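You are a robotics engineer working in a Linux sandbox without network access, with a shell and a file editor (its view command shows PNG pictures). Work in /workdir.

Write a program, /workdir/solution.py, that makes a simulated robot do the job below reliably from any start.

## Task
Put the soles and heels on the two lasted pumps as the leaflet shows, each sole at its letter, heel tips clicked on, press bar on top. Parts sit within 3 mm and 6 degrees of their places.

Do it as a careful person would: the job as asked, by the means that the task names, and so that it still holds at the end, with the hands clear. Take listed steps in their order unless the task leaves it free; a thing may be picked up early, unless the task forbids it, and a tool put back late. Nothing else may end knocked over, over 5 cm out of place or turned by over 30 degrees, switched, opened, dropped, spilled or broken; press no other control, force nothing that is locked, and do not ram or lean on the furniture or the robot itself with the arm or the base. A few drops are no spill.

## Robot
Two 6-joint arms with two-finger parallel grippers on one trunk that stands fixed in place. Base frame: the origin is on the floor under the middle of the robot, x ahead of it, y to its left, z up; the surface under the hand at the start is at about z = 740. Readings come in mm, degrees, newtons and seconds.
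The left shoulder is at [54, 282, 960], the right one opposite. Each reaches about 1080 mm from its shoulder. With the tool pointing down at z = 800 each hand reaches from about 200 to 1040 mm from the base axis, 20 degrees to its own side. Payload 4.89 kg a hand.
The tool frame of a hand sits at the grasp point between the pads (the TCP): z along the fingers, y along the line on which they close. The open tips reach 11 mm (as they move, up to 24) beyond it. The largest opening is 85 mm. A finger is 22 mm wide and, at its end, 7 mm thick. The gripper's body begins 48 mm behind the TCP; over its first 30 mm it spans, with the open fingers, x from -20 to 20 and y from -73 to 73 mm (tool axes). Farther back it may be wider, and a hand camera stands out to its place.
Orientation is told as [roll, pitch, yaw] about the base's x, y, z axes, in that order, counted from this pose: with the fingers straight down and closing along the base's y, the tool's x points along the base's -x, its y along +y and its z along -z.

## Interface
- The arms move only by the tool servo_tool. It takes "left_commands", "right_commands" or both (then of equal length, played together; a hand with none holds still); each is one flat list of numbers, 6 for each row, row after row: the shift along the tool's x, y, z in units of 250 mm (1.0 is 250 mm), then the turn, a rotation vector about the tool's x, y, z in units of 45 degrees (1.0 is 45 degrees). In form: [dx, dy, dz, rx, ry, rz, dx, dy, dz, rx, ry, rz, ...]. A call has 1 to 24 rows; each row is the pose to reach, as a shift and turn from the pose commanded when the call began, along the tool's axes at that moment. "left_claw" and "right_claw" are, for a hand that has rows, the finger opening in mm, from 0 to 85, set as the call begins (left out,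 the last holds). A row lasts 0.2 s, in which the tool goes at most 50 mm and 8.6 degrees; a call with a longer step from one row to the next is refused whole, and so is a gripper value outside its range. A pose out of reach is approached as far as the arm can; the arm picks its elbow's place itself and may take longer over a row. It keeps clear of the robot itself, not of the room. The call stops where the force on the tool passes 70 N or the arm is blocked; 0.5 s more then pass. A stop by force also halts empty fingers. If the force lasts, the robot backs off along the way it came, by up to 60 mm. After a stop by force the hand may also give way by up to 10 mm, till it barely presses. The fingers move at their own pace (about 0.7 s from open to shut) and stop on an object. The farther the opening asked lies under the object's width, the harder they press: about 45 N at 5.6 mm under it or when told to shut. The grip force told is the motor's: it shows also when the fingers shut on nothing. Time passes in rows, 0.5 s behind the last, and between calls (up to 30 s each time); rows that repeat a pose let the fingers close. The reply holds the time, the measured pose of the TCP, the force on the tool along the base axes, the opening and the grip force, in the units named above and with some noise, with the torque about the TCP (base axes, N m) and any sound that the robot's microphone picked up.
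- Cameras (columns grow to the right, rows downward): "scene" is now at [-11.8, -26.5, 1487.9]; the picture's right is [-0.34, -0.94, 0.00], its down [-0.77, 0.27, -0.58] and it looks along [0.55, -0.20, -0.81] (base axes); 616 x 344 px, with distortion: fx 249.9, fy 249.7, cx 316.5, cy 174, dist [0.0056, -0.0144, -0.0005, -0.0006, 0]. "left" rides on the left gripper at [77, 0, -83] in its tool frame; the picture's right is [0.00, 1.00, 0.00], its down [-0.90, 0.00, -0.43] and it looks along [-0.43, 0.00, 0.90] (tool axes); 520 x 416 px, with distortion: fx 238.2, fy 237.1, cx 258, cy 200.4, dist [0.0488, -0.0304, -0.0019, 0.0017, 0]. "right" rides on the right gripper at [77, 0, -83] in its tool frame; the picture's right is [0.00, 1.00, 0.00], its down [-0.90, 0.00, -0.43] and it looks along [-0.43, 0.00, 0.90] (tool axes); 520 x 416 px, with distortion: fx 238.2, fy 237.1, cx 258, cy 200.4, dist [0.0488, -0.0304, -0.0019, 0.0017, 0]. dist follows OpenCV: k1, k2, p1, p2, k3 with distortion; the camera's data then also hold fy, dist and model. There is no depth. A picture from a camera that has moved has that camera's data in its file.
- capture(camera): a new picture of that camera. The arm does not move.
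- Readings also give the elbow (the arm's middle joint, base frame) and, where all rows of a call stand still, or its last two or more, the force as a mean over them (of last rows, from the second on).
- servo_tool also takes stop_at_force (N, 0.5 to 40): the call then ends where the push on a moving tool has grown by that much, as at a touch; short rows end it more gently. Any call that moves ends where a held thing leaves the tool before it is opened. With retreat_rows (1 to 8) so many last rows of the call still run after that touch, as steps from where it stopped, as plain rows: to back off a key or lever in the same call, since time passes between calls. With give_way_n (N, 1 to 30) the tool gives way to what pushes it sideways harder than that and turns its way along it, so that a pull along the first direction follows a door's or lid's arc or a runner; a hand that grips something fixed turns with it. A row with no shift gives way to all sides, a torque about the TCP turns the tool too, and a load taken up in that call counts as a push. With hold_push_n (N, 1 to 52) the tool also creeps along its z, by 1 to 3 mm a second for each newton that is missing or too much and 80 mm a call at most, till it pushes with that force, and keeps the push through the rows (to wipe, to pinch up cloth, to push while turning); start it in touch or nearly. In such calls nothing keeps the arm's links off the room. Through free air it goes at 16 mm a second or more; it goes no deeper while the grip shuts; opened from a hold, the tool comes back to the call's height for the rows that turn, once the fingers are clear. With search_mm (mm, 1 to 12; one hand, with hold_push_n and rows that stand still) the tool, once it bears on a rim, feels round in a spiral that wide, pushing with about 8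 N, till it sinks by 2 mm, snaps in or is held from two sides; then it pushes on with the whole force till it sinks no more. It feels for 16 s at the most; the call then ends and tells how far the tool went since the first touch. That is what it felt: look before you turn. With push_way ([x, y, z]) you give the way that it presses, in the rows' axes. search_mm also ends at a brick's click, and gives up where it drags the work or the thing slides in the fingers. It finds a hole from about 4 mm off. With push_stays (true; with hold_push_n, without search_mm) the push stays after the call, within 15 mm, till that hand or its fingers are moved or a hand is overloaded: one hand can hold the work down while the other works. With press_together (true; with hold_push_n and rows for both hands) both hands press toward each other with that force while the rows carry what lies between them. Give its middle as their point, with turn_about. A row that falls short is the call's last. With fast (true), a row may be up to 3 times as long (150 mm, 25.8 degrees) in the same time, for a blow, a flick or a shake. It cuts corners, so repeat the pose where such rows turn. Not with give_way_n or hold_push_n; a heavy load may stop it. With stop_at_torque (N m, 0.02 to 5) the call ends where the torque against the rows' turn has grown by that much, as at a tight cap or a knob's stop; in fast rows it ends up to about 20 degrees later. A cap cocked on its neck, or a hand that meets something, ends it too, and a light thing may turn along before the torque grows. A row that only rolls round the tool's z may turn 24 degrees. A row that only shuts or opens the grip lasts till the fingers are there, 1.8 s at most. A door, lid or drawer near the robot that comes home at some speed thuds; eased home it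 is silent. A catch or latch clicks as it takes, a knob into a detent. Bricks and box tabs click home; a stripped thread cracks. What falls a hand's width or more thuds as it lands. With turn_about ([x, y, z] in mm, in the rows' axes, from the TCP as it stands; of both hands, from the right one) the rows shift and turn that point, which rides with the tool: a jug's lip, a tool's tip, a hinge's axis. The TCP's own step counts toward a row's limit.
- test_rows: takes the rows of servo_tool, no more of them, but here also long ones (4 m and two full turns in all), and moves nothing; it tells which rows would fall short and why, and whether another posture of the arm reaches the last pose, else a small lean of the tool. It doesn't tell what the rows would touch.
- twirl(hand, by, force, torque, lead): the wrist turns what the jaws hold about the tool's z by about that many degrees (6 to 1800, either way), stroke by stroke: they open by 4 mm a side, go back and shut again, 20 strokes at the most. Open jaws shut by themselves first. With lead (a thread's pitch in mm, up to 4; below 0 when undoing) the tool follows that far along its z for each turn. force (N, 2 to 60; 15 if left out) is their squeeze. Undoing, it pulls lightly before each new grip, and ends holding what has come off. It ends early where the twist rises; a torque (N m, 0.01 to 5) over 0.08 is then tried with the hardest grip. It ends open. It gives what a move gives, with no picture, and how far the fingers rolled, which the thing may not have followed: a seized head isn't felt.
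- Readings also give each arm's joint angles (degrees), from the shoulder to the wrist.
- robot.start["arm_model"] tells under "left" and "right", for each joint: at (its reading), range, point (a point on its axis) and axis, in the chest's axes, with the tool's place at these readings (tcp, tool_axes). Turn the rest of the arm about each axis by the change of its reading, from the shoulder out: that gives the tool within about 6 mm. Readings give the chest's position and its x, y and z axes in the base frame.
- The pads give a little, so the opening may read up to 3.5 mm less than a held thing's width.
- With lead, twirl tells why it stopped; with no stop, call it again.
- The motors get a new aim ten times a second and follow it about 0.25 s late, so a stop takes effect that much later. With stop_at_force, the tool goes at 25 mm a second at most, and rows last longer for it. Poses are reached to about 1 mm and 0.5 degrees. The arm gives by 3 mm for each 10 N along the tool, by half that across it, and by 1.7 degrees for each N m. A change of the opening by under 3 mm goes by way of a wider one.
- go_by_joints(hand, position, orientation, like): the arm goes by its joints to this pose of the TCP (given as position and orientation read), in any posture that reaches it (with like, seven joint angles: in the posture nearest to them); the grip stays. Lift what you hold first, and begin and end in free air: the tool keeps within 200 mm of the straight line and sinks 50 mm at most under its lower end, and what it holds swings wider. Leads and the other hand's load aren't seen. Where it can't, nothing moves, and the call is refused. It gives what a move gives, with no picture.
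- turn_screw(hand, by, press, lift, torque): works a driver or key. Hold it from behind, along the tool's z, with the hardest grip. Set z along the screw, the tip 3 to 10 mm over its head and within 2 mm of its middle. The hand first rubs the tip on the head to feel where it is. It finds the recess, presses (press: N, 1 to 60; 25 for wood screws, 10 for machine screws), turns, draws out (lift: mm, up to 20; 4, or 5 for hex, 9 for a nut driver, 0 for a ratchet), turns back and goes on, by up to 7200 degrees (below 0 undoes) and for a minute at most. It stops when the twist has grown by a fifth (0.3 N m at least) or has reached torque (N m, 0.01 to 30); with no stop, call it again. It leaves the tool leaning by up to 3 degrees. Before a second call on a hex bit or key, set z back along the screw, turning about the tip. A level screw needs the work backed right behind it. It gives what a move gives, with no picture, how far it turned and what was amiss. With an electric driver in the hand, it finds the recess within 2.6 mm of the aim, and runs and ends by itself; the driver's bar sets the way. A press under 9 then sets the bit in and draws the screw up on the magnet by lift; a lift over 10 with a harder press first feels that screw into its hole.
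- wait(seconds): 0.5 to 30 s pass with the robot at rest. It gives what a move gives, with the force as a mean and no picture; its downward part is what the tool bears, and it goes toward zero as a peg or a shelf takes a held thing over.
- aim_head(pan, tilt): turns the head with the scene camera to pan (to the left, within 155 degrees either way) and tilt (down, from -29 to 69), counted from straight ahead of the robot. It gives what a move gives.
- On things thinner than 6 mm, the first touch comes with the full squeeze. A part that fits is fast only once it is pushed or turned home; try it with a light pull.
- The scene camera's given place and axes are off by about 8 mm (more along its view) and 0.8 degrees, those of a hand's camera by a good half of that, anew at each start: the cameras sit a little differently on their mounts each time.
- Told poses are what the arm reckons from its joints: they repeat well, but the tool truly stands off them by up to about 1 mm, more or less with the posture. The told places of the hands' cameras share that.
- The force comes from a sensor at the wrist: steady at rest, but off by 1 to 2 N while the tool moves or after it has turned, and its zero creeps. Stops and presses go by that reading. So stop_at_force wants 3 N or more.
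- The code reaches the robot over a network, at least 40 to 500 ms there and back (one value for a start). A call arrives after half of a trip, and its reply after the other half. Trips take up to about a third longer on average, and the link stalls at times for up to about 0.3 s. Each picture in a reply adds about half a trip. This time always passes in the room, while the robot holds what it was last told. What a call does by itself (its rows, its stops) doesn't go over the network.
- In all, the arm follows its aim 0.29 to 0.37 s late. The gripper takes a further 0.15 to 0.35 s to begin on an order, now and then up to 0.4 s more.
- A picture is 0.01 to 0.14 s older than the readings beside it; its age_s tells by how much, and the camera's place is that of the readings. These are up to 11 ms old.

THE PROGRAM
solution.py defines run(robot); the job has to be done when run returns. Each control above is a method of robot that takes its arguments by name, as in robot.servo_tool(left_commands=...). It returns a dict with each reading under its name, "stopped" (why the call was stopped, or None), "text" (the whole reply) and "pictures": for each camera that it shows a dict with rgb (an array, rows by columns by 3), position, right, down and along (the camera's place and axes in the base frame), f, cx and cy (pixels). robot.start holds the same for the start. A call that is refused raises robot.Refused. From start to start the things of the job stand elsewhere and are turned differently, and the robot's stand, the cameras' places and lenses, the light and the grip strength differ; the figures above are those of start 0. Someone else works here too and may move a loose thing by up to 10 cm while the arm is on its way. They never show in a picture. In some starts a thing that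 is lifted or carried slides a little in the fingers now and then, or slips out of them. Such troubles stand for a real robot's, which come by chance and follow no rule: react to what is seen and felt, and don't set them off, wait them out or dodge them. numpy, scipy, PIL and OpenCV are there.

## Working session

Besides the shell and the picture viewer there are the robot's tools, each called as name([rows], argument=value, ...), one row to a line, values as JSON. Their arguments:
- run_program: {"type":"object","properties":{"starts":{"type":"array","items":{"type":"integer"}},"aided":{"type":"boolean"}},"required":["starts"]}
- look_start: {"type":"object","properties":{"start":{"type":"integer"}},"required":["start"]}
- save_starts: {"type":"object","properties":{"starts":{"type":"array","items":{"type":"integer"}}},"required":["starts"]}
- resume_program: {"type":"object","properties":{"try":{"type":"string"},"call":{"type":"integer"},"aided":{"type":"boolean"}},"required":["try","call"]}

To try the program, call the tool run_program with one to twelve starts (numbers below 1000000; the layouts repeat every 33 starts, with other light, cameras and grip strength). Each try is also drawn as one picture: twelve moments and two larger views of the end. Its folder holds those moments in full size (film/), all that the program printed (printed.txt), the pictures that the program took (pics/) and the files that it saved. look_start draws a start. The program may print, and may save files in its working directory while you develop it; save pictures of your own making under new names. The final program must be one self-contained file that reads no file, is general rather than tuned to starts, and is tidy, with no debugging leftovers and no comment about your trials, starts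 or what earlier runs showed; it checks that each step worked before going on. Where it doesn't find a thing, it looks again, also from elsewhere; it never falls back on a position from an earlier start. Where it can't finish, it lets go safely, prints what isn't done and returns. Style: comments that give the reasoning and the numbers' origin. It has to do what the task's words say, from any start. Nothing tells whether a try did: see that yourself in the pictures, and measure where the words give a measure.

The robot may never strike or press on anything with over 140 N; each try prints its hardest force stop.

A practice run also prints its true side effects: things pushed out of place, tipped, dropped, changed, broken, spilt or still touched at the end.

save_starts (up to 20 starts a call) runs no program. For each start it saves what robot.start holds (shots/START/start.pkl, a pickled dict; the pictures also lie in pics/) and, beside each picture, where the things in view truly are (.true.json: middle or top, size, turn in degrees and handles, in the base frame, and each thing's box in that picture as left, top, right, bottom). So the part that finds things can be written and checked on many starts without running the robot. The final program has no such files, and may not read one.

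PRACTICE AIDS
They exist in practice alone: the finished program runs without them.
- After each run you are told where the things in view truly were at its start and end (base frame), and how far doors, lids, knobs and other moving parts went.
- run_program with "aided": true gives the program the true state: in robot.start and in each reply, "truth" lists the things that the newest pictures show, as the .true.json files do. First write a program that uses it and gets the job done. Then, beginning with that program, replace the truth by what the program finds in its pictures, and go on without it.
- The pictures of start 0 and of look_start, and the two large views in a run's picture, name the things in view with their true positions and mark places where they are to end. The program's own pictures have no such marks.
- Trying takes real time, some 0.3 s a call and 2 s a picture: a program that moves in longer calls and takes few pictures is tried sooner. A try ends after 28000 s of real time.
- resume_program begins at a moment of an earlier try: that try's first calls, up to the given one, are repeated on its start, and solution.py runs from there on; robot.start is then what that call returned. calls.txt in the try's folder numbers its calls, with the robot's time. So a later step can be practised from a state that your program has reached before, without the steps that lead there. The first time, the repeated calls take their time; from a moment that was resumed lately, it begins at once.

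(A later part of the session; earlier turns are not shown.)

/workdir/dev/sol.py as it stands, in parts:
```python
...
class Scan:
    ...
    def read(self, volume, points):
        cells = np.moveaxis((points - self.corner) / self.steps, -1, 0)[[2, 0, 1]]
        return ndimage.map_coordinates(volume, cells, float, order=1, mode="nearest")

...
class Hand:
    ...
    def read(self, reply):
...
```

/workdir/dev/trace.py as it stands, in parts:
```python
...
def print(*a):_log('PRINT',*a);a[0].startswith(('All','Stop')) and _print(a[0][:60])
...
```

```bash
cd /workdir; cat src/j_handle.py src/k_job.py
```

```text
# ------------------------------------------------------------------------------------------------
# Taking, holding and laying down a part
# ------------------------------------------------------------------------------------------------

class Handler(Planner):
    def confirm(self, hand, thing):
        new = self.look_closely(hand, thing)
        self.things.remove(thing)
        if new is None:
            self.phantoms.append(thing)
            self.look_around(thing.centre)
            raise Setback("the %s is not where it was seen" % thing.kind.name)
        self.things.append(new)
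        return new

    def neighbour(self, thing, points, reach):
        """The loose part, other than this one, that is nearest to the points, if it is within reach."""
        others = [(other.distance(points).min(), other) for other in self.things
                  if other.kind in STOCK and not other.fitted and other is not thing]
        return min(others + [(reach, None)], key=lambda other: other[0])[1]

    def plan(self, thing, step):
        """A grip that puts the part on or, if there is no good one, a grip to move it to open bench."""
        grip = step and self.best_grip(thing, step)
        if not grip or grip.cost > 10:
            grip = self.best_grip(thing, limit=grip.cost - 7 if grip else 40) or grip
        for care in np.repeat((1, 0.5, 0), 4):  # in a tight spot, half a step or a millimetre decides
            grip = grip or self.best_grip(thing, None, 40, self.random.uniform(-1, 1, 3) * (10, 4, 5), care)
        return grip

    def hindrance(self, thing):
        """The nearest loose part, if it is only for loose parts that there is no room to grip this one."""
        cleared = copy.copy(self)
        cleared.things = [other for other in self.things if other.kind not in STOCK or other.fitted]
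        return cleared.plan(thing, None) and self.neighbour(thing, apply(thing.pose, thing.kind.skin), 90)

    def right_side_up(self, thing, step):
        """Whether a thin part may go on as it lies. If not, moving it turns it over or brings it into view."""
        if thing.on_back is not False and step.moves > 5:
            print("%s: it may lie the wrong way up, but turning it hasn't helped" % step.name)
            thing.on_back = False
        elif thing.on_back is not False:
            thing.on_back = self.lies_on_back(thing)
        return thing.on_back is False

    def take(self, thing, step, depth=0):
        """Take the part, or else what is in its way. Gives the grip; it has a goal if it is for the step.

        The hand that will take it looks at it first, since the two arms' errors differ.
        """
        face = apply(thing.pose, thing.kind.face)
        blocker = self.neighbour(thing, np.vstack([face + height * UP for height in (2, 4, 6)]), 0)
        looked = []
        while not blocker or depth > 1:
            grip = self.plan(thing, step)
            hand = grip.hand if grip else self.nearer_hand(apply(thing.pose, thing.kind.skin), 200)
            if hand not in looked:
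                thing = self.confirm(hand, thing)
                looked.append(hand)
                if step and thing.kind in THIN and not self.right_side_up(thing, step):
                    step = None
            elif grip:
                if sum(np.linalg.norm(old.spot - thing.centre) < 15 for old in self.failed_grips) > 2:
                    self.rake(thing)
                self.pick(thing, grip)
                return grip
            else:
                blocker = self.hindrance(thing)
                if not blocker or depth > 1:
                    self.rake(thing)
                    raise Setback("the fingers can't get at the " + thing.kind.name)
        return self.take(blocker, None, depth + 1)

    def rake(self, thing):
        """Slide a part away from a spot where it can't be gripped, if there is a way to, and begin anew."""
        hand, pose, stroke, on_top = self.best_stroke(thing)
        if not hand or self.on_shoes(thing):  # from the shoes it would fall
            return
        self.use(hand)
        self.move(hand, shift(15 * UP) @ pose, 0)
        if hand.feel(shift(-4 * on_top * UP) @ pose, 5, 2):
            if on_top:
                hand.push(6)
            pose = hand.pose if on_top else shift(UP) @ hand.pose
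        hand.feel(shift(stroke) @ pose, 6 + 3 * on_top, 3, stroke)
        self.things.remove(thing)
        self.things.append(Thing(thing.guise, shift(0.85 * (hand.pose - pose)[:3, 3]) @ thing.pose))
        hand.play([*along(hand.pose, [-0.05 * stroke, 15 * UP])])
        raise Setback("the %s couldn't be gripped where it lay, and has been slid out" % thing.kind.name)

    def pick(self, thing, grip):
        hand, pose, name = grip.hand, thing.pose @ grip.tool, thing.kind.name
        above = shift(grip.way_in) @ pose
        self.failed_grips.append(grip)  # until it has worked, or turned out not to be at fault
        self.use(hand)
        self.move(hand, above, grip.opening)
        if not any(max(gap(thing.pose, doubted)) < 3 for doubted in self.doubted):
            picture = hand.look()
            seen, share = fit(thing.guise, thing.pose, [picture], spread=(0.5, 0.5, 0.5, 1, 1, 1))
            if share < 0.3 or gap(seen, thing.pose, thing.kind.centre)[0] > 2.5:
                self.doubted.append(thing.pose)  # if a new look finds it there again, this view is just poor
                self.failed_grips.pop()
                raise Setback("the %s seems to have been moved" % name)
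        if not hand.feel(shift(grip.way_in / 6) @ pose, 6, 4, -grip.way_in):
            hand.feel(pose, 6, 1.5, -grip.way_in)
        if gap(hand.pose, pose)[0] > 2.5:
            hand.play(hand.line(above))
            raise Setback("the fingers met something over the " + name)
        if grip.bite < 4:  # the fingers would ride over so low an edge, unless they brush what it lies on
            hand.feel(shift((grip.bite - 4.6) * UP) @ pose, 5)
        self.events.clear()
        hand.set_claw(grip.width - 10)
        if not -4.5 < hand.opening - grip.width < 3 or self.lost(grip):
            hand.set_claw(grip.opening)
            hand.play(hand.line(above))
            raise Setback("the fingers did not close on the %s as they should" % name)
        self.things.remove(thing)
        hand.grip, grip.taken = grip, inverse(thing.pose) @ hand.pose
        hand.play([*along(hand.pose, grip.way_out[:1], 4), *along(hand.pose, grip.way_out, 15)[1:]])
        if self.lost(grip):
            raise Setback("the %s slipped out" % name)
        self.failed_grips.pop()

    def lost(self, grip):
        return grip.hand.opening < max(grip.width - 6, 0.3 * grip.width) or self.noticed("left the tool")

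    def sight(self, grip):
        """See how the part sits in the fingers. Says whether it has slid by more than a trifle.

        One picture hardly tells the distance, so the fit is held to the pose in which the part was
        taken, but loosely in height, the way that its weight pulls it.
        """
        if self.lost(grip):
            raise Setback("the %s slipped out" % grip.kind.name)
        picture, tips = grip.hand.look(), apply(grip.taken, UP * finger_reach(grip.width))
        turns = [sign * turned for turned in (10 * grip.taken[:3, 1], 4 * UP) for sign in (1, -1)]
        starts = [np.r_[0, 0, -sunk, 0, 0, 0] for sunk in (0, 5, 10)] + [np.r_[0, 0, 0, turned] for turned in turns]
        pose, share = max((fit(grip.kind, picture.tool @ inverse(grip.taken), [picture], (8, 6, 4, 3, 2, 1.5),
                               (0.5, 0.5, 3, 3, 3, 2), pivot=tips, start=start) for start in starts),
                          key=lambda trial: trial[1])
        if share < 0.5:
            raise Setback("the %s is not to be made out in the fingers" % grip.kind.name)
        before, grip.tool = grip.tool, inverse(pose) @ picture.tool
        distance, degrees = gap(inverse(before), inverse(grip.tool))
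        return distance > 2 or degrees > 4

    @staticmethod
    def let_go(grip):
        hand = grip.hand
        hand.set_claw(max(grip.width, hand.opening) + 8)
        hand.grip = None
        if abs(hand.pose[2, 1]) > 0.7:  # one finger is under the part, and would tip it over on the way up
            hand.play(hand.line(hand.pose @ shift(0, 0, -grip.bite - 4), 4))
        hand.play([shift(height * UP) @ hand.pose for height in (2, 6, 14, 30, 45)])

    def lay_down(self, grip):
        grip.goal, thing = self.free_spot(grip)
        self.laid_down.append(thing)
        self.move(grip.hand, grip.over(30))
        if not grip.hand.feel(grip.over(6), 5, 4):
            grip.hand.feel(grip.over(0), 5)
        self.let_go(grip)
        thing.on_back = None if grip.on_back else grip.on_back  # turning it over may have failed
        self.things.append(thing)

    def free_hands(self):
        """Lay down what a hand still holds, and look for what it has lost."""
        for hand in self.hands:
            if hand.grip and not self.lost(hand.grip):
                self.lay_down(hand.grip)
            if hand.grip:
                point, hand.grip = apply(hand.pose @ inverse(hand.grip.tool), hand.grip.kind.centre), None
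                hand.set_claw(hand.claw)  # the loss may still be about to stop a call
                hand.rise(30, 10)
                self.look_around(point)


# ------------------------------------------------------------------------------------------------
# The job
# ------------------------------------------------------------------------------------------------

class Cobbler(Handler):
    def clicked(self):
        """Whether the last that was heard of a tip is the snap as it latches, not the pop as it comes loose."""
        heard = " ".join(self.events)
        return max(heard.rfind("snap"), heard.rfind("click")) > heard.rfind("pop")

    def line_up(self, grip, step, height):
        """Hold the part over its place, as it now sits in the fingers."""
        for _ in range(3):
            grip.hand.play(grip.hand.line(grip.over(height), 20) + [grip.over(height)])
            if not self.sight(grip):
                return
            if self.check_place(grip, step) > 15:
                raise Setback("the %s has slid too far in the fingers" % grip.kind.name)

    def lower(self, grip, step):
        """Bring the part down over its pins or into its pocket. Says whether it got there."""
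        hand = grip.hand

        def sink(height, force, stride, guided=True):
            goal = shift((height - grip.height()) * UP) @ hand.pose if guided else grip.over(height)
            hand.feel(goal, force, stride)
            nearly = grip.drop + (2.5 if step.kind is TIP else 4.5)
            return grip.height() < max(height + 1.2, nearly) or self.clicked() or self.lost(grip)

        hand.play(hand.line(grip.over(max(step.entry, grip.drop) + 4), 4))
        if not step.pinned:
            return sink(grip.drop - 1, 5, 1, False)
        entered = sink(max(step.entry - 8, -2), 6, 1.2, False)
        if entered and step.entry > 12 and not self.lost(grip):
            if self.sight(grip):  # a thin part that misses the pins just tips in the fingers
                return False
            entered = sink(grip.drop + 3, 8, 2.5) and sink(grip.drop - 3, 5, 1.2)
        if not entered:
            hand.push(7, search_mm=3)
        return entered or sink(grip.drop - 3, 6, 1.5)

    def thread_on(self, grip, step):
        hand = grip.hand
        self.line_up(grip, step, step.clear)
        for _ in range(3):
            self.line_up(grip, step, max(step.entry, grip.drop) + 10)
            if self.lower(grip, step):
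                return
            hand.rise(step.entry + 12 - grip.height(), 5)
        raise Setback("the %s doesn't go on" % step.kind.name)

    def put_on(self, grip, step):
        hand = grip.hand
        try:
            self.move(hand, grip.over(step.clear))
            self.thread_on(grip, step)
        except Setback:
            if gap(hand.pose, grip.over(grip.height()))[0] > 25:
                raise
            if not self.lost(grip):  # what slips out over its place may well have fallen into it
                hand.rise(max(step.clear - grip.height(), 0), 5)
                raise
        if step.kind is TIP and not self.clicked() and not self.lost(grip):
            hand.push(14)  # it would slide in the fingers at a little over 20 N
        self.let_go(grip)
        step.goal, step.thing = grip.goal, Thing(step.kind, grip.goal)
        step.thing.fitted, step.thing.on_back = True, False
        self.things.append(step.thing)

    def reach_down(self, step, site, opening, depth):
        """Bring the fingertips down to a site on the work. Gives their pose there, and whether they touched."""
        hand = self.right
        poses = np.array([step.goal @ site @ shift(UP * finger_reach(opening)) @ DOWN @ turn([0, 0, flip])
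                          for flip in (0, 180)])
        room = np.minimum(np.minimum(self.link_room(hand, poses), self.room(poses, body_points(opening))), 10)
        pose = poses[np.argmax(room - 0.001 * np.abs(hand.posture(poses)[1] - hand.posture(hand.pose)[1]))]
        self.use(hand)
        self.move(hand, shift(step.clear * UP) @ pose, opening)
        return pose, hand.feel(shift(7 * UP) @ pose, 6, 4) or hand.feel(shift(-depth * UP) @ pose, 5)

    def touch(self, step, site, opening, force=5):
        """Set the fingertips on a site with this force, and lift them. Gives how high over the site they rested."""
        pose, _ = self.reach_down(step, site, opening, 2)
        self.right.push(force)
        height = (self.right.pose - pose)[2, 3]
        self.right.rise(step.clear)
        return height

    def gauge(self, step):
        """How much too high a part stands over the rim of its recess.

        Pictures can't tell: the gap round a part is as dark as the part. Touching the rim as well
        as the part takes out the arm's error.
        """
        frame, _, thickness = across(step.kind, 105 if step.kind is SHANK else 0)
        beside = np.array([0, 23 * step.side, 0] if step.kind is SHANK else [40, 0, 0])
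        astray = (inverse(step.goal @ frame) @ step.thing.pose @ frame)[:3, 3] @ unit(beside)
        beside = beside + max(astray, 0) * unit(beside)  # or the fingers would meet the part, not the rim
        rim = self.touch(step, frame @ shift(beside + step.recess * UP), 0)
        return self.touch(step, frame @ shift(0, 0, max(thickness, step.recess)), 0) - rim

    def square_up(self, step):
        """Centre a part: at each site, one finger and then the other pushes it as far as its place."""
        kind, hand = step.kind, self.right
        sites = ([across(kind, 105 if kind is SHANK else 140)] if step.pinned
                 else [across(kind, 24), across(kind, -10), lengthwise(kind)])
        for frame, width, thickness in sites:
            # The fingers come down beside the part, both as it was seen and as it should lie.
            local = apply(inverse(step.goal @ frame) @ step.thing.pose, kind.skin)
            sides = np.r_[local[np.abs(local[:, 0]) < 13, 1], -width / 2, width / 2]
            aside, opening = (sides.min() + sides.max()) / 2, min(np.ptp(sides) + 10, 85)
            height = 0.3 * thickness
            if step.recess:  # it rests on the rim, so they must pass just over that
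                height += step.recess + min(self.touch(step, frame @ shift(0, aside, step.recess), opening), 2)
            pose, blocked = self.reach_down(step, frame @ shift(0, aside, height), opening, 0)
            play = (hand.opening - width) / 2
            for offset in () if blocked else (play, -play, 0):
                goal = shift((offset - aside) * (step.goal @ frame)[:3, 1]) @ pose
                hand.feel(goal, 8, way=(goal - hand.pose)[:3, 3])
            hand.rise(step.clear)

    def press(self, step, force):
        """Press a part down, the fingertips on both sides of its pins. Gives how much too high it stays."""
        top = shift(UP * step.kind.slabs[-1].top(np.zeros(1)))
        return self.touch(step, top, 0 if step.kind in (BAR, TIP) else 14, force)

    def inspect(self, step):
        """Measure the part. Gives how far it is off: in height, in degrees, and sideways at its ends."""
        kind, new = step.kind, self.look_closely(self.right, step.thing)
        self.things.remove(step.thing)
        step.thing = new
        if new is None:
            self.look_around(apply(step.goal, kind.centre))
            raise Setback("the %s is not at its place" % kind.name)
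        new.fitted = True
        self.things.append(new)
        off = inverse(step.goal) @ new.pose
        aside = np.linalg.norm((apply(off, kind.skin) - kind.skin)[:, :2], axis=1).max()
        return (apply(off, kind.centre) - kind.centre)[2], gap(off, np.eye(4))[1], aside

    @staticmethod
    def nearly_on(step, thing):
        """Whether pushing and pressing can bring the part home from where it is."""
        aside = np.linalg.norm((thing.centre - apply(step.goal, step.kind.centre))[:2])
        return aside < (7 if step.pinned else 16) and gap(thing.pose, step.goal)[1] < (15 if step.pinned else 35)

    def settle(self, step):
        """See that the part sits right, and help it if it doesn't."""
        for round_ in range(6 if step.recess else 3):
            height, degrees, aside = self.inspect(step)
            if not self.nearly_on(step, step.thing):
                break
            if step.recess:
                # On the rim, its middle is too high by half the recess or more.
                if (aside < 4.5 or round_ > 1) and -2.2 < self.gauge(step) < 0.7:
                    return
                self.square_up(step)
            elif step.kind in SOLES.values() and aside > 2.5 and round_ < 2:
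                self.square_up(step)
            elif step.kind is TIP:  # even after a click: opening fingers draw back, and may pull it loose
                proud = self.press(step, 25 + 10 * round_)
                if self.clicked() or round_ and proud < 2:
                    return
            elif (height < 1.7 and degrees < 3.5 or self.press(step, 12) < 2) and aside < 5:
                return
        step.thing.fitted, step.thing = False, None
        raise Setback("it doesn't sit right, and has to come off again")

    def uncover(self):
        """Move aside an outsole that has room under it for a part, and look there."""
        raised = [sole for kind in SOLES.values() for sole in self.loose(kind) if sole.centre[2] > BENCH + 10]
        if raised:
            sole = max(raised, key=lambda sole: sole.centre[2])
            self.take(sole, None)
            self.free_hands()
            self.look_around(sole.centre)

    def locate(self, step):
        """The loose part for this step. Of twins, the one that lies more to the shoe's side."""
        on_jig = functools.partial(self.look_around, apply(self.jig_pose, self.jig.centre))
        for search in () if self.loose(step.kind) else (self.survey, on_jig, self.uncover, self.uncover):
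            search()
            if any(thing.merit > SURE for thing in self.loose(step.kind)):
                break
        if not self.loose(step.kind):
            raise Setback("no %s is to be seen" % step.kind.name)
        return max(self.loose(step.kind),
                   key=lambda thing: (thing.merit > SURE, self.on_shoes(thing), step.side * thing.centre[1]))

    def fetch(self, step):
        try:
            return self.take(self.locate(step), step)
        except Setback:
            for thing in self.loose(step.kind):  # what won't come off again is given another chance
                if step.goal is not None and self.on_shoes(thing) and self.nearly_on(step, thing):
                    step.thing, thing.fitted = thing, True
            raise

    def follow_sole(self, step):
        """A pad's pocket is in the outsole, which has some play on the pins."""
        sole = next(thing for thing in self.things if thing.kind is SOLES[step.side])
        lying = inverse(self.jig_pose) @ sole.pose
        pocket = apply(lying, np.r_[POCKET * [1, step.side], RISE + LEATHER])
        step.places = [flat([*pocket[:2], RISE + LEATHER], heading_of(lying))]

    def do(self, step):
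        if step.kind is PAD:
            self.follow_sole(step)
        for _ in range(16):
            try:
                self.free_hands()
                if not step.thing:
                    grip = self.fetch(step)
                    if grip.goal is None:
                        step.moves += 1
                        continue
                    self.put_on(grip, step)
                self.settle(step)
                return
            except Setback as trouble:
                print("%s: %s" % (step.name, trouble))
        raise Setback("no success with the " + step.name)

    def withdraw(self):
        """Leave the hands empty and clear of the work."""
        for hand in self.hands:
            with contextlib.suppress(Setback):
                self.free_hands()
            if hand.grip:  # there is no way to a free spot, so set it down where it is
                hand.feel(shift((BENCH - hand.pose[2, 3]) * UP) @ hand.pose, 5, 4)
                self.let_go(hand.grip)
            with contextlib.suppress(Setback):
                self.move(hand, self.rest_pose(hand), 85)


def run(robot):
    cobbler, steps = Cobbler(robot), leaflet()
    try:
        cobbler.find_jig()
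        cobbler.survey()
        while steps:
            cobbler.do(steps[0])
            del steps[0]
    except Setback as trouble:  # later parts would cover the fault, so the work ends here
        print("Stopped: %s. Not done: %s." % (trouble, ", ".join(step.name for step in steps)))
    else:
        print("All parts are on.")
    if cobbler.jig_pose is not None:
        cobbler.withdraw()
```

```bash
cd /workdir; python - <<'E'
import sys;sys.path.insert(0,'dev')
from ed import *
print(open('dev/ed.py').read())
E
grep -h "around" runs/0{32,36,42}_*/log.txt | cut -c1-150 | head -20; grep -c "around" runs/0{32,36,42}_*/log.txt; cat dev/trace.py | head -70; cat dev/flip5.py
```

```text
def sub(p,*pairs):
    p='/workdir/'+p;s=open(p).read()
    for a,b in zip(pairs[::2],pairs[1::2]):
        assert a in s,(p,a)
        s=s.replace(a,b)
    open(p,'w').write(s)
def between(p,a,b,new):
    p='/workdir/'+p;s=open(p).read();i=s.index(a);j=s.index(b,i+1) if b else len(s)
    open(p,'w').write(s[:i]+new+s[j:])

222 around cork filler 0.94(378 -125 741)h103 t1
258 around cork filler 0.91(401 -138 741)h94 t1 | left outsole 0.81(588 -101 750)h-4 t9
380 around left outsole 0.83(606 -154 750)h-2 t9
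460 around grip pad 0.90(864 -86 756)h-14 t1 | heel trim 0.89(704 -3 755)h1 t0
587 around heel block 0.83(487 -720 760)h-150 t11
646 around heel trim 0.93(620 -255 742)h7 t1
712 around heel trim 0.83(582 -727 748)h0 t2
880 around heel tip 0.72(605 -549 754)h-32 t161
148 around steel shank 0.92(674 -313 750)h-10 t167 | right outsole 0.77(650 -421 775)h0 t0
198 around steel shank 0.77(695 -76 752)h177 t25
218 around left outsole 0.72(648 -19 774)h2 t0 | steel shank 0.57(855 -102 888)h-104 t54
231 around 
290 around steel shank 0.82(735 -81 766)h180 t23
308 around steel shank 0.77(659 -316 764)h173 t4 | left outsole 0.76(649 -19 774)h2 t0
80 around cork filler 0.96(360 240 742)h-32 t2
113 around press bar 0.89(477 -225 745)h87 t1 | steel shank 0.85(347 -151 752)h-160 t21
186 around steel shank 0.98(585 -378 767)h96 t26
267 around cork filler 0.94(408 188 742)h-28 t1 | heel trim 0.90(604 167 756)h-1 t0 | left outsole 0.81(644 12 775)h-1 t0
388 around left outsole 0.84(650 12 775)h-1 t0
608 around heel trim 0.95(601 94 747)h-2 t1
runs/032_start332/log.txt:8
runs/032_start333/log.txt:6
runs/032_start334/log.txt:9
runs/032_start335/log.txt:8
runs/032_start336/log.txt:8
runs/032_start337/log.txt:6
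runs/032_start338/log.txt:11
runs/032_start339/log.txt:6
runs/036_start324/log.txt:1
runs/036_start325/log.txt:25
runs/036_start326/log.txt:2
runs/036_start327/log.txt:7
runs/036_start328/log.txt:8
runs/036_start330/log.txt:4
runs/036_start331/log.txt:4
runs/036_start333/log.txt:2
runs/036_start337/log.txt:10
runs/036_start339/log.txt:4
runs/042_start324/log.txt:1
runs/042_start325/log.txt:2
runs/042_start327/log.txt:0
runs/042_start331/log.txt:28
runs/042_start333/log.txt:4
runs/042_start349/log.txt:1
runs/042_start366/log.txt:3
runs/042_start368/log.txt:3
runs/042_start371/log.txt:26

# ---- dev wrapper: log and record ----
import pickle as _pk, time as _tm, traceback as _tb
_LOG=[];_REC=[]
def _f(v,n=1):return '('+' '.join(f'{x:.{n}f}' for x in np.ravel(v))+')'
def _p(T):return _f(T[:3,3])+_f(rotation_vector(T))
def _t(t):return f'{t.kind.name} {t.merit:.2f}{_f(t.centre,0)}h{heading_of(t.pose):.0f} t{angle(t.pose[:3,2],UP):.0f}' if t else 'None'
def _log(*a):_LOG.append(f'{len(_REC)} '+' '.join(str(x) for x in a))
_print=print
def print(*a):_log('PRINT',*a);a[0].startswith(('All','Stop')) and _print(a[0][:60])
def _g(g):
    if not g:return 'None'
    return f"{g.hand.name[0]} c{g.cost:.1f} tip{_f(apply(g.tool,[0,0,finger_reach(g.width)]))} z{_f(g.tool[:3,2],2)} x{_f(g.tool[:3,0],1)} w{g.width:.0f}/{g.opening:.0f} drop {g.drop} out{_f(g.way_out[1],0)}"
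def _wrap(cls,name,after=None,before=None):
    f=getattr(cls,name,None)
    if f is None:return
    def g(*a,**k):
        try:m=before(*a,**k) if before else None
        except Exception as e:m=None;_log('PRINT wrap: ',name,repr(e))
        r=f(*a,**k)
        try:after and after(r,m,*a,**k)
        except Exception as e:_log('PRINT wrap: ',name,repr(e))
        return r
    setattr(cls,name,g)
_W=[]
def _tr(k,T):
    c=apply(T,k.centre+([0,0,12.5] if k is BAR else 0));ts=[t for t in (_REC[-1][2].get('truth') or []) if t['name']==k.name]
    if not ts:return ''
    t=min(ts,key=lambda t:np.linalg.norm(t['centre']-c))
    if np.linalg.norm(t['centre']-c)>60:return ''
    return 'true'+_f(t['centre']-c)+'y%.0f t%s'%((t['yaw']+(0 if k is BAR else 90)-heading_of(T)+180)%360-180,t.get('tilt'))
def _play(r,m,h,poses,**o):
    claw=o.pop(h.name+'_claw',None)
    if not(o or r or (claw is not None and len(poses)==1 and claw<85)):return
    W=_W[0];x=''
    if h.grip and h.grip.goal is not None:g=h.grip;x='part'+_p(inverse(g.goal)@h.pose@inverse(g.tool))
    _log('   play',h.name[0],len(poses),'claw %.0f'%claw if claw is not None else '',*[f'{k[:9]}={v}' for k,v in o.items() if k!='push_way'],'STOP '+r[:60] if r else '','off'+_f(h.pose[:3,3]-poses[-1][:3,3]),'F'+_f(h.force),'w',h.opening,x,*[f'{k}={v}' for k,v in h.reply.items() if 'sound' in k or 'heard' in k])
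_wrap(Hand,'play',_play)
_wrap(Cobbler,'__init__',lambda r,m,W,*a:_W.insert(0,W))
_wrap(Cobbler,'find_jig',lambda r,m,W:_log('jig',_p(W.jig_pose),*[_p(h.mount_error)+_f(h.offset) for h in W.hands]))
_wrap(Cobbler,'survey',lambda r,m,W:_log('survey',' | '.join(_t(t) for t in W.things if not t.fitted and t.kind.name!='clutter')))
_wrap(Cobbler,'look_around',lambda r,m,W,*a,**k:_log('around',' | '.join(_t(t) for t in W.things if t not in m)),lambda W,*a,**k:list(W.things))
_wrap(Cobbler,'do',None,lambda W,s:_log('STEP',s.name,round(_tm.process_time())))
_wrap(Cobbler,'look_closely',lambda r,m,W,h,t,**k:None if t.fitted else _log(' close',h.name[0],_t(r),_tr(r.kind,r.pose) if r else ''))
_wrap(Cobbler,'pick',None,lambda W,t,g:_log(' pick',_g(g)))
_wrap(Cobbler,'free_spot',lambda r,m,*a:_log(' spot',_p(r[0]),'tilt %.0f'%angle(r[0][:3,2],UP)))
_fit=fit;_last=[0,0]
def fit(*a,**k):
    r=_fit(*a,**k);_last[0]=max(_last[0],r[1]);_last[1]+=1;return r
def _s0(W,g,*a):_last[:]=[0,0];return g.tool
_wrap(Cobbler,"sight",lambda r,m,W,g,*a:_log('  sight %.2f/%d'%tuple(_last),_p(m@inverse(g.tool)),'SLID' if r else '',_tr(g.kind,g.hand.pose@inverse(g.tool))),_s0)
_wrap(Cobbler,'inspect',lambda r,m,W,s,*a:_log(' inspect',_p(shift(-s.kind.centre)@inverse(s.goal)@s.thing.pose@shift(s.kind.centre)),round(s.thing.merit,2),_tr(s.kind,s.goal)))
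_wrap(Cobbler,'gauge',lambda r,m,W,s:_log(' gauge %.2f'%r,_tr(s.kind,s.goal)))
_wrap(Cobbler,'touch',lambda r,m,W,s,*a:_log('   play touch %.2f'%r))
_wrap(Hand,'rise',lambda r,m,h,d,*a:d<3 and _log('   play rise %.2f %.2f'%(d,h.pose[2,3]-m),_f(h.force)),lambda h,*a:h.pose[2,3])
for _n in('square_up','press','lay_down','rake'):_wrap(Cobbler,_n,None,lambda W,*a,_n=_n:_log(' '+_n.upper()))
class _Spy:
    def __init__(s,r):s._r=r
    def __getattr__(s,n):
        f=getattr(s._r,n)
        if n in('start','Refused'):return f
        def g(**k):
            r=f(**k);c=dict(r)
            if c.get('pictures'):c['pictures']={a:dict(b,rgb=None) for a,b in c['pictures'].items()}
            _REC.append((n,k,c));return r
        return g
_run=run
def run(robot):
    try:_run(_Spy(robot))
    except Exception:

# ---- dev experiment: turn a cork over first; let parts fall on the way now and then ----
_survey=Cobbler.survey
def _sv(W):
    _survey(W);Cobbler.survey=_survey
    for k,side in _PRE*_old(W):
        try:
            t=max(W.loose(k),key=lambda t:(t.centre[2]>750,side*t.centre[1]))
            _conf=Cobbler.confirm
            def _cf(W,h,t):
                n=_conf(W,h,t)
                if n.kind is k:n.on_back=True
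                return n
            Cobbler.confirm=_cf
            try:W.take(t,None)
            finally:Cobbler.confirm=_conf
            W.free_hands()
        except (Setback,ValueError) as e:
            _log('PRINT',e)
            with contextlib.suppress(Setback):W.free_hands()
Cobbler.survey=_sv
_PRE=((CORK,1),)
def _old(W):return int(W.robot.start['pictures']['scene']['rgb'].sum()) in [59099873, 75554470, 75192692]
_put=Cobbler.put_on;_RNG=[];_DONE=set()
def _pu(W,g,s):
    if not _RNG:_RNG.append(np.random.default_rng(int(W.robot.start['pictures']['scene']['rgb'].sum())))
    r=_RNG[0]
    if s.name not in _DONE and r.random()<(.4 if _old(W) else .3):
        _DONE.add(s.name);h=g.hand;rows=W.route(h,g.over(s.clear));k=int(len(rows)*r.random()**1.5) if _old(W) else max(len(rows)-int(r.integers(1,6)),0)
        if not(k and h.play(rows[:k])):
            _log(' DROPTEST',s.name,_f(apply(h.pose@inverse(g.tool),g.kind.centre),0))
            h.play(rows[k:k+3],**{h.name+'_claw':min(g.width+12,85)});h.play(rows[k+3:k+5]+[(rows[k+3:k+5] or [h.pose])[-1]]);h.rise(20);h.set_claw(g.width-10)
        raise Setback('dropped')
    _DONE.add(s.name);_put(W,g,s)
Cobbler.put_on=_pu
```

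```bash
cd /workdir; cat src/i_grip.py
```

```text
# ------------------------------------------------------------------------------------------------
# Choosing a grip
# ------------------------------------------------------------------------------------------------

def across(kind, x):
    """A site where the pads can take the part: its frame (on the underside, closing along y), width and height."""
    body, sides = kind.body, kind.rim[np.abs(kind.rim[:, 0, 0] - x) < 11, 1]
    ahead, aside, _ = np.sign(sides[:, 0].round(2)) @ sides
    frame = flat([x, 0, body.bottom(x)], np.degrees(np.arctan2(aside, ahead)))
    y = apply(inverse(frame), kind.skin[np.abs(kind.skin[:, 0] - x) < 11])[:, 1]
    slope = np.degrees(np.arctan2(body.bottom(x + 5) - body.bottom(x - 5), 10))
    return (frame @ shift(0, (y.min() + y.max()) / 2, 0) @ turn([0, -slope, 0]), np.ptp(y),
            float(body.top(x) - body.bottom(x)))


def lengthwise(kind):
    return flat([kind.centre[0], 0, 0], 90), kind.body.high[0] - kind.body.low[0], kind.body.high[2]


def askew(kind, heading):
    """Between the two outermost points at any heading. The part may turn in such a grip."""
    skin = apply(turn([0, 0, -heading]), kind.skin)
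    x, y, _ = (skin[skin[:, 1].argmin()] + skin[skin[:, 1].argmax()]) / 2
    return turn([0, 0, heading]) @ shift(x, y, 0), np.ptp(skin[:, 1]), kind.body.high[2]


def by_faces(sites):
    """The same sites for a part that lies or leans on its side: the pads pinch its upper 24 mm."""
    return [((frame @ shift(0, 0, height / 2) @ turn([roll, 0, 0]) @ shift(0, 0, width / 2 - min(width, 24)),
              height, min(width, 24)), penalty + 1) for (frame, width, height), penalty in sites for roll in (90, -90)]


def grip_sites(thing, only_to_move, ahead):
    """The sites worth trying, each with a penalty. On long parts they lie `ahead` of the usual ones."""
    kind = thing.kind
    if kind is SHANK:  # best near its holes, where an error in heading matters least
        sites = [(across(kind, x + ahead), 0 if only_to_move else 0.05 * abs(x - 10))
                 for x in (-8, 10, 28, 50, 75, 100)]
        return sites + by_faces(sites) * only_to_move
    if kind in SOLES.values():  # where its sides are parallel
        sites = [(across(kind, x + ahead), penalty) for x, penalty in ((5, 3), (50, 0), (66, 1), (140, 4))]
        return sites + by_faces(sites) * only_to_move
    if kind is BAR:  # it is heavy, and would tip in the fingers
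        sites = [(across(kind, x + ahead), abs(x) / 12) for x in (0, -34, 34, -60, 60)]
        return sites + by_faces(sites[1:]) * only_to_move
    others = [(askew(kind, a), 22 if thing.on_back else 7) for a in (-68, -45, -22, 22, 45, 68)] * only_to_move
    if kind in (CORK, PAD):
        return [(lengthwise(kind), 0), (across(kind, -10), 4)] + others
    return [(across(kind, 8), 0), (lengthwise(kind), 2.5)] + others


class Grip:
    """The tool's pose in the part's frame, and what the planner has worked out for it."""

    def __init__(self, thing, tool, width, bite, cost):
        self.kind, self.guise, self.spot, self.on_back = thing.kind, thing.guise, thing.centre, thing.on_back
        self.tool, self.width, self.bite, self.cost = tool, width, bite, cost
        self.hand = self.opening = self.way_in = self.way_out = self.goal = self.drop = self.taken = None

    def over(self, height):
        """The tool's pose that holds the part so high over its goal."""
        return shift(height * UP) @ self.goal @ self.tool

    def height(self):
        return (self.hand.pose @ inverse(self.tool))[2, 3] - self.goal[2, 3]

    def releases(self):
        """Ways to let go of the part over the bench, the best first: cost, pose, and the guise it ends in.

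        A part that has fallen over is stood on an edge, leaning so that it tips right side up. The
        thin parts would balance at 83 degrees or more, the tip at 80, the block at 74, the bar,
        sideways, at 58. Failing that, the part is laid down as it was.
        """
        kind, fingers, body = self.kind, finger_points(self.width + 10), body_points(self.width + 10)
        lying = turn([180, 0, 0]) if self.on_back else kind.rests[0]
        tilts = (12, 24, 36, 48, 58, 66) + (72,) * (kind in (TIP, *THIN))
        ways = [(tilt / 12, lying @ turn(sign * tilt * axis), kind) for tilt in tilts for axis in np.eye(3)[:2]
                for sign in (1, -1) if tilt < 40 or axis[1] or kind.radius < 40]
        as_it_was = 25 if self.on_back else 15, self.guise.rests[0], self.guise
        for cost, pose, guise in [(0, lying, kind), *ways, as_it_was]:
            pose = standing(kind, pose)
            tool, skin = pose @ self.tool, apply(pose, kind.skin)
            fall = max(0, 0.3 - apply(tool, fingers)[:, 2].min(), 3 - apply(tool, body)[:, 2].min())
            length, to_palm = (np.linalg.norm(points - skin[skin[:, 2].argmin()], axis=1)
                               for points in (skin, apply(tool, body[np.abs(body[:, 1]) < 22])))
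            caught = guise is kind and (lying @ self.tool)[2, 2] > 0.3 and length.max() + 5 > to_palm.min()
            if fall < 12 and not caught and tool[2, 2] < 0 and apply(tool, -WRIST_TO_TCP * UP)[2] > 110:
                yield cost, shift(fall * UP) @ pose, guise


def standing(kind, pose):
    """The pose, shifted so that the part stands on the origin."""
    return shift(-np.r_[apply(pose, kind.centre)[:2], apply(pose, kind.skin)[:, 2].min()]) @ pose


def possible_grips(thing, only_to_move, between):
    """The tool may lean about the line on which it closes; for a mere move also a little across it.

    `between` is added to all the sites, rolls and pitches.
    """
    grips, enough = [], 5.5 if thing.kind is SHANK else 4.4  # a thin part pops out of the very tips
    rolls = np.add((0, -6, 6, -13, 13, -24, 24, -34, 34) if only_to_move else (0,), between[1])
    for (frame, width, height), penalty in grip_sites(thing, only_to_move, between[0]):
        upright = (thing.pose @ frame)[2, 2]
        if abs(upright) < 0.3:  # one finger would have to get under the part
            continue
        if upright < 0 and only_to_move:
            frame = frame @ turn([180, 0, 0], np.array([0, 0, height / 2]))
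        for roll, pitch in itertools.product(rolls, np.arange(-70, 71, 10) + between[2]):
            slant = angle((thing.pose @ frame @ turn([roll, 0, 0]) @ turn([0, pitch, 0]))[:3, 2], UP)
            if slant > 68:
                continue
            corner = 11 * np.clip(pitch / 25, -1, 1)  # a leaning pad grips with its lower corner
            sin, cos = abs(np.sin(np.radians(roll))), np.cos(np.radians(roll))
            lower = min(width * sin / cos, height)  # by so much, one pad then meets the part below the other
            span = width * cos + lower * sin
            middle = frame @ shift(0, 0, height - lower / 2) @ turn([roll, 0, 0])
            rise = (11 - abs(corner)) * abs(np.sin(np.radians(pitch))) + (lower * cos - width * sin) / 2
            for bite, flip in itertools.product({2.4, 3.3, 4.4, 5.5, 7, max(height - 1.5, 3.3)}, (0, 180)):
                tool = (middle @ shift(0, 0, rise - bite * cos) @ turn([0, pitch, 0])
                        @ shift(-corner, 0, finger_reach(span)) @ DOWN @ turn([0, 0, flip]))
                shallow = 2 * max(enough - bite, 0) + 0.25 * max(height - 1.5 - bite, 0) + 0.1 * max(bite - height, 0)
                cost = penalty + shallow + 0.06 * abs(pitch) + 0.2 * abs(roll) + 0.02 * slant
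                grips.append(Grip(thing, tool, span, bite, cost))
    return sorted(grips, key=lambda grip: grip.cost)


def stroke_poses(thing, way):
    """Poses of shut fingers behind the part, to push it; then poses on top of it, to draw it along.

    The rubber tips hold better on a part than that does on the bench or the plate.
    """
    skin, fingers = apply(thing.pose, thing.kind.skin), apply_each(VIEWS, finger_points(0))
    lowest = fingers[np.arange(len(VIEWS)), fingers[..., 2].argmin(1)]
    tips = fingers[..., 2] < lowest[:, 2:] + max(np.ptp(skin[:, 2]), 5)
    middles = np.sum(fingers * tips[..., None], 1) / tips.sum(1)[:, None]
    ahead = np.where(tips, (fingers - middles[:, None]) @ way, 0).max(1)
    behind = thing.centre - middles + np.outer(((skin - thing.centre) @ way).min() - 6 - ahead, way)
    behind[:, 2] = skin[:, 2].min() + 1.5 - lowest[:, 2]
    face = apply(thing.pose, thing.guise.face)
    spots = [face[np.linalg.norm(face - thing.centre - lead * way, axis=1).argmin()] for lead in (10, 200)]
    for positions in (behind, *(spot - lowest for spot in spots)):
        poses = VIEWS.copy()
        poses[:, :3, 3] = positions
        yield poses, positions is not behind


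def along(pose, offsets, spacing=10):
    """The pose carried through these offsets, in small steps."""
    corners = np.vstack([np.zeros(3), offsets])
    return np.array([shift(point) @ pose for a, b in zip(corners, corners[1:])
                     for point in np.linspace(a, b, int(np.linalg.norm(b - a) / spacing) + 2)[1:]])


class Planner(Lookout):
    def ways_out(self, thing):
        """Ways to lift the part, with costs: straight up, or first aside from under a shoe or a ledge."""
        skin = thinned(thing.kind.skin, 80)
        near_jig = self.jig.distance(apply(inverse(self.jig_pose) @ thing.pose, skin)).min() < 70
        top = UP * (max(BENCH + SEAT + RISE - thing.low[2], 50) if near_jig else 50)
        ways = []
        for reach in (0, 20, 45, 80, 120):
            for aside, rise in itertools.product(circle(0, 0, reach, 16 if reach else 1), (8, 18, 45)):
                way = [rise * UP, np.r_[aside, rise], np.r_[aside, 0] + top]
                room = self.room(along(thing.pose, way), skin, thing)
                # It may brush along what it leans on at first.
                ways.append((reach / 30 + 1.5 * max(-room[:2].min(), 0) + 1.5 * max(3 - room[2:].min(), 0), way))
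        return [way for way in sorted(ways, key=lambda way: way[0]) if way[0] < 14]

    def check_pick(self, grip, thing, ways_out, care):
        """Fill in the opening and the ways in and out. Gives the cost of their tightness."""
        def body_room(poses, opening):
            return min(self.room(poses, body_points(opening)).min(), self.arm_room(grip.hand, poses).min() + 3)

        pose, choices = thing.pose @ grip.tool, []
        for play, way in itertools.product((8, 5, 3), (45 * UP, -45 * pose[:3, 2])):
            opening = min(grip.width + 2 * play, 85)
            poses = np.vstack([pose[None], along(pose, [3 * UP, way])])
            fingers = self.room(poses, finger_points(opening), thing)
            if thing.distance(apply_each(along(pose, [way], 3), finger_points(opening)).reshape(-1, 3)).min() < care:
                continue
            if fingers[0] > 0.3 * care and fingers[1:].min() > care and (body := body_room(poses, opening)) > 3 * care:
                cost = 1.5 * max(3 - fingers[1:].min(), 0) + 0.3 * max(9 - body, 0) + 12 / play - 1.5
                choices.append((cost, opening, way))
                if cost < 0.9:
                    break
        if choices:
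            cost, grip.opening, grip.way_in = min(choices, key=lambda choice: choice[0])
            gripper = np.vstack([finger_points(grip.width)[::2], body_points(grip.width)])
            ends = np.array([shift(way[-1]) @ pose for _, way in ways_out])
            roomy = (self.arm_room(grip.hand, ends) > 0) & (self.room(ends, body_points(grip.width)) > 5)
            for further, grip.way_out in itertools.islice(itertools.compress(ways_out, roomy), 12):
                poses = along(pose, grip.way_out, 15)
                if self.arm_room(grip.hand, poses).min() > 0 and self.room(poses, gripper, thing).min() > 2 * care:
                    return cost + further
        return np.inf

    def check_place(self, grip, step):
        """Fill in the goal, and how far over it the fingers have to let go. Gives the cost."""
        camera = grip.tool @ MOUNT
        guide = grip.tool[:3, 3] * [1, 0, 0] if step.kind is BAR else np.zeros(3)
        seen = apply(inverse(camera), guide)
        cost = (0.15 * max(angle(camera[:3, 3] - guide, UP) - 45, 0)  # the camera has to see it in the fingers
                + 10 * max(abs(seen[1] / seen[2] + 0.1) - 0.5, 0))
        heights = np.array([0, 1, 2, 3, 4, 5, 6, 7, 8, 10, 12, 15, 25, 35, step.entry + 25])
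        for place in step.places:
            goal = self.jig_pose @ place
            poses = np.array([shift(0, 0, height) @ goal @ grip.tool for height in heights])
            tipped = [poses[0] @ turn(4 * axis) for axis in np.r_[np.eye(3), -np.eye(3)]]  # to make up for a slide
            if self.arm_room(grip.hand, np.array([poses[0], poses[-1], *tipped])).min() < 0:
                continue
            fingers = self.room(poses, np.vstack([finger_points(grip.width), finger_points(grip.width + 8)]))
            grip.drop = heights[np.argmax(fingers > -0.4)]
            body = self.room(poses[heights >= grip.drop], body_points(grip.width + 8)).min()
            if grip.drop <= 10 and fingers[heights >= grip.drop + 3].min() > 1.5 and body > 4:
                grip.goal = goal
                return cost + (0.5 if step.pinned else 1.2) * grip.drop + 0.2 * max(10 - body, 0)
        return np.inf

    def best_grip(self, thing, step=None, limit=30.0, between=(0, 0, 0), care=1.0):
        """The cheapest grip that takes the part to its place or, with no step, just off its spot.

        `care` scales the margins, which are 1 mm for the fingers and 3 mm for the gripper's body.
        """
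        best, grips = None, possible_grips(thing, step is None, between)
        ways_out = self.ways_out(thing)
        if not grips or not ways_out:
            return None
        poses, widths = thing.pose @ np.array([grip.tool for grip in grips]), np.array([grip.width for grip in grips])
        for hand in self.hands:
            roomy = self.arm_room(hand, poses) > 0
            for width in set(widths):
                for points, least in ((body_points(width)[::3], 3), (finger_points(width + 6), 0.3)):
                    some = roomy & (widths == width)
                    roomy[some] = self.room(poses[some], points, thing) > least * care
            for grip in map(copy.copy, itertools.compress(grips, roomy)):
                if grip.cost + ways_out[0][0] >= limit:
                    break
                grip.hand = hand
                grip.cost += 3 * sum(old.kind is grip.kind and old.hand is hand and grip.bite <= old.bite
                                     and max(gap(old.tool, grip.tool)) < 12
                                     for old in self.failed_grips)
                grip.cost += self.check_place(grip, step) if step else next(grip.releases(), [np.inf])[0]
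                if grip.cost + ways_out[0][0] < limit:
                    grip.cost += self.check_pick(grip, thing, ways_out, care)
                    if grip.cost < limit:
                        best, limit = grip, grip.cost - 0.2
        return best

    def best_stroke(self, thing, length=60):
        """How shut fingers can slide the part to where there is more room over it.

        Gives the hand, its pose at the part, the stroke, and whether the fingertips stand on the part.
        """
        ways = unit(np.c_[circle(0, 0, 1, 24), np.zeros(24)])
        overhead = thing.centre + length * ways[:, None] + np.outer((100, 130, 160, 270), UP)
        merits = self.distance(overhead, thing, 150).mean(1) + self.random.uniform(0, 8, len(ways))
        on_board = any(other.distance(apply(thing.pose, thing.kind.skin)).min() < 3
                       for other in self.things if other.kind in BOARDS.values())
        for way in ways[np.argsort(-merits)]:
            if self.room(along(shift(2.5 * UP) @ thing.pose, [length * way]), thing.kind.skin, thing).min() < 0.5:
                continue
            for (poses, on_top), hand in itertools.product(stroke_poses(thing, way), self.hands):
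                if on_top and on_board:  # the board would be drawn along
                    break
                poses = poses[self.arm_room(hand, poses) > 0]
                for pose in sorted(poses[self.room(poses, body_points(0)[::3]) > 3], key=lambda pose: pose[2, 2]):
                    path = along(shift(15 * UP) @ pose, [-15 * UP, length * way - 15 * UP, length * way], 8)
                    if (self.arm_room(hand, path).min() > 0 and self.room(path, body_points(0)).min() > 3
                            and self.room(path, finger_points(0), thing).min() > -1):  # they feel their way
                        return hand, pose, length * way, on_top
        return None, None, None, None

    def free_spot(self, grip):
        """Where to let go of the part on open bench, in the right hand's easy reach, and how it will lie."""
        kind, hand = grip.kind, grip.hand
        spots = np.array([shift(x, y, BENCH) for x in range(320, 600, 20) for y in range(-520, 260, 20)])
        in_doubt = kind in THIN and grip.on_back is not False  # then the camera has to fly over it
        for x, y in circle(0, 0, 45, 4) if in_doubt else [(0, 0)]:
            spots = spots[self.arm_room(self.right, spots @ shift(x, y, 30) @ DOWN) > 30]
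        spots = spots[np.linalg.norm(spots[:, :2, 3] - self.right.base[:2], axis=1) < 780]
        gripper = np.vstack([finger_points(grip.width + 10), body_points(grip.width + 10)])[::4]
        for _, pose, guise in grip.releases():
            points = apply(pose @ grip.tool, gripper)
            points = np.vstack([points[points[:, 2] < 55], apply(pose, kind.skin), apply(pose, kind.face)])
            choices = []
            for heading in range(0, 360, 20):
                places = spots @ turn([0, 0, heading])
                for height in (0, 50):
                    places = places[self.arm_room(hand, places @ shift(height * UP) @ pose @ grip.tool) > 15]
                if not len(places):
                    continue
                around = self.open_bench(apply_each(places, points)[..., :2]).min(1)
                merits = np.minimum(around, 40) - 0.03 * np.linalg.norm((places - hand.pose)[:, :3, 3], axis=1)
                # If a part has to be moved once more, the way that it pointed didn't suit the arms.
                merits -= 40 * sum(max(np.cos(np.radians(heading - heading_of(old.pose))), 0)
                                   for old in self.laid_down if old.kind is kind)
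                choices += zip(merits[around > 6], places[around > 6])
            if choices:
                place = max(choices, key=lambda choice: choice[0])[1]
                return place @ pose, Thing(guise, place @ standing(kind, guise.rests[0]))
        raise Setback("no free spot for the " + kind.name)

    def open_bench(self, points):
        """How far points lie from anything that stands on the bench, as seen from above."""
        corner, taken = np.array([0, -1000]), np.ones((1000, 550), np.uint8)
        for thing in self.things:
            cells = (apply(thing.pose, thing.kind.skin)[:, :2] - corner) / 2
            cv2.fillConvexPoly(taken, cv2.convexHull(np.int32(cells)), 0)
        taken[:, :125] = 0  # the bench's front edge is at x = 195; stay 55 mm behind it
        return 2 * sample(cv2.distanceTransform(taken, cv2.DIST_L2, 5), (points - corner) / 2)
```

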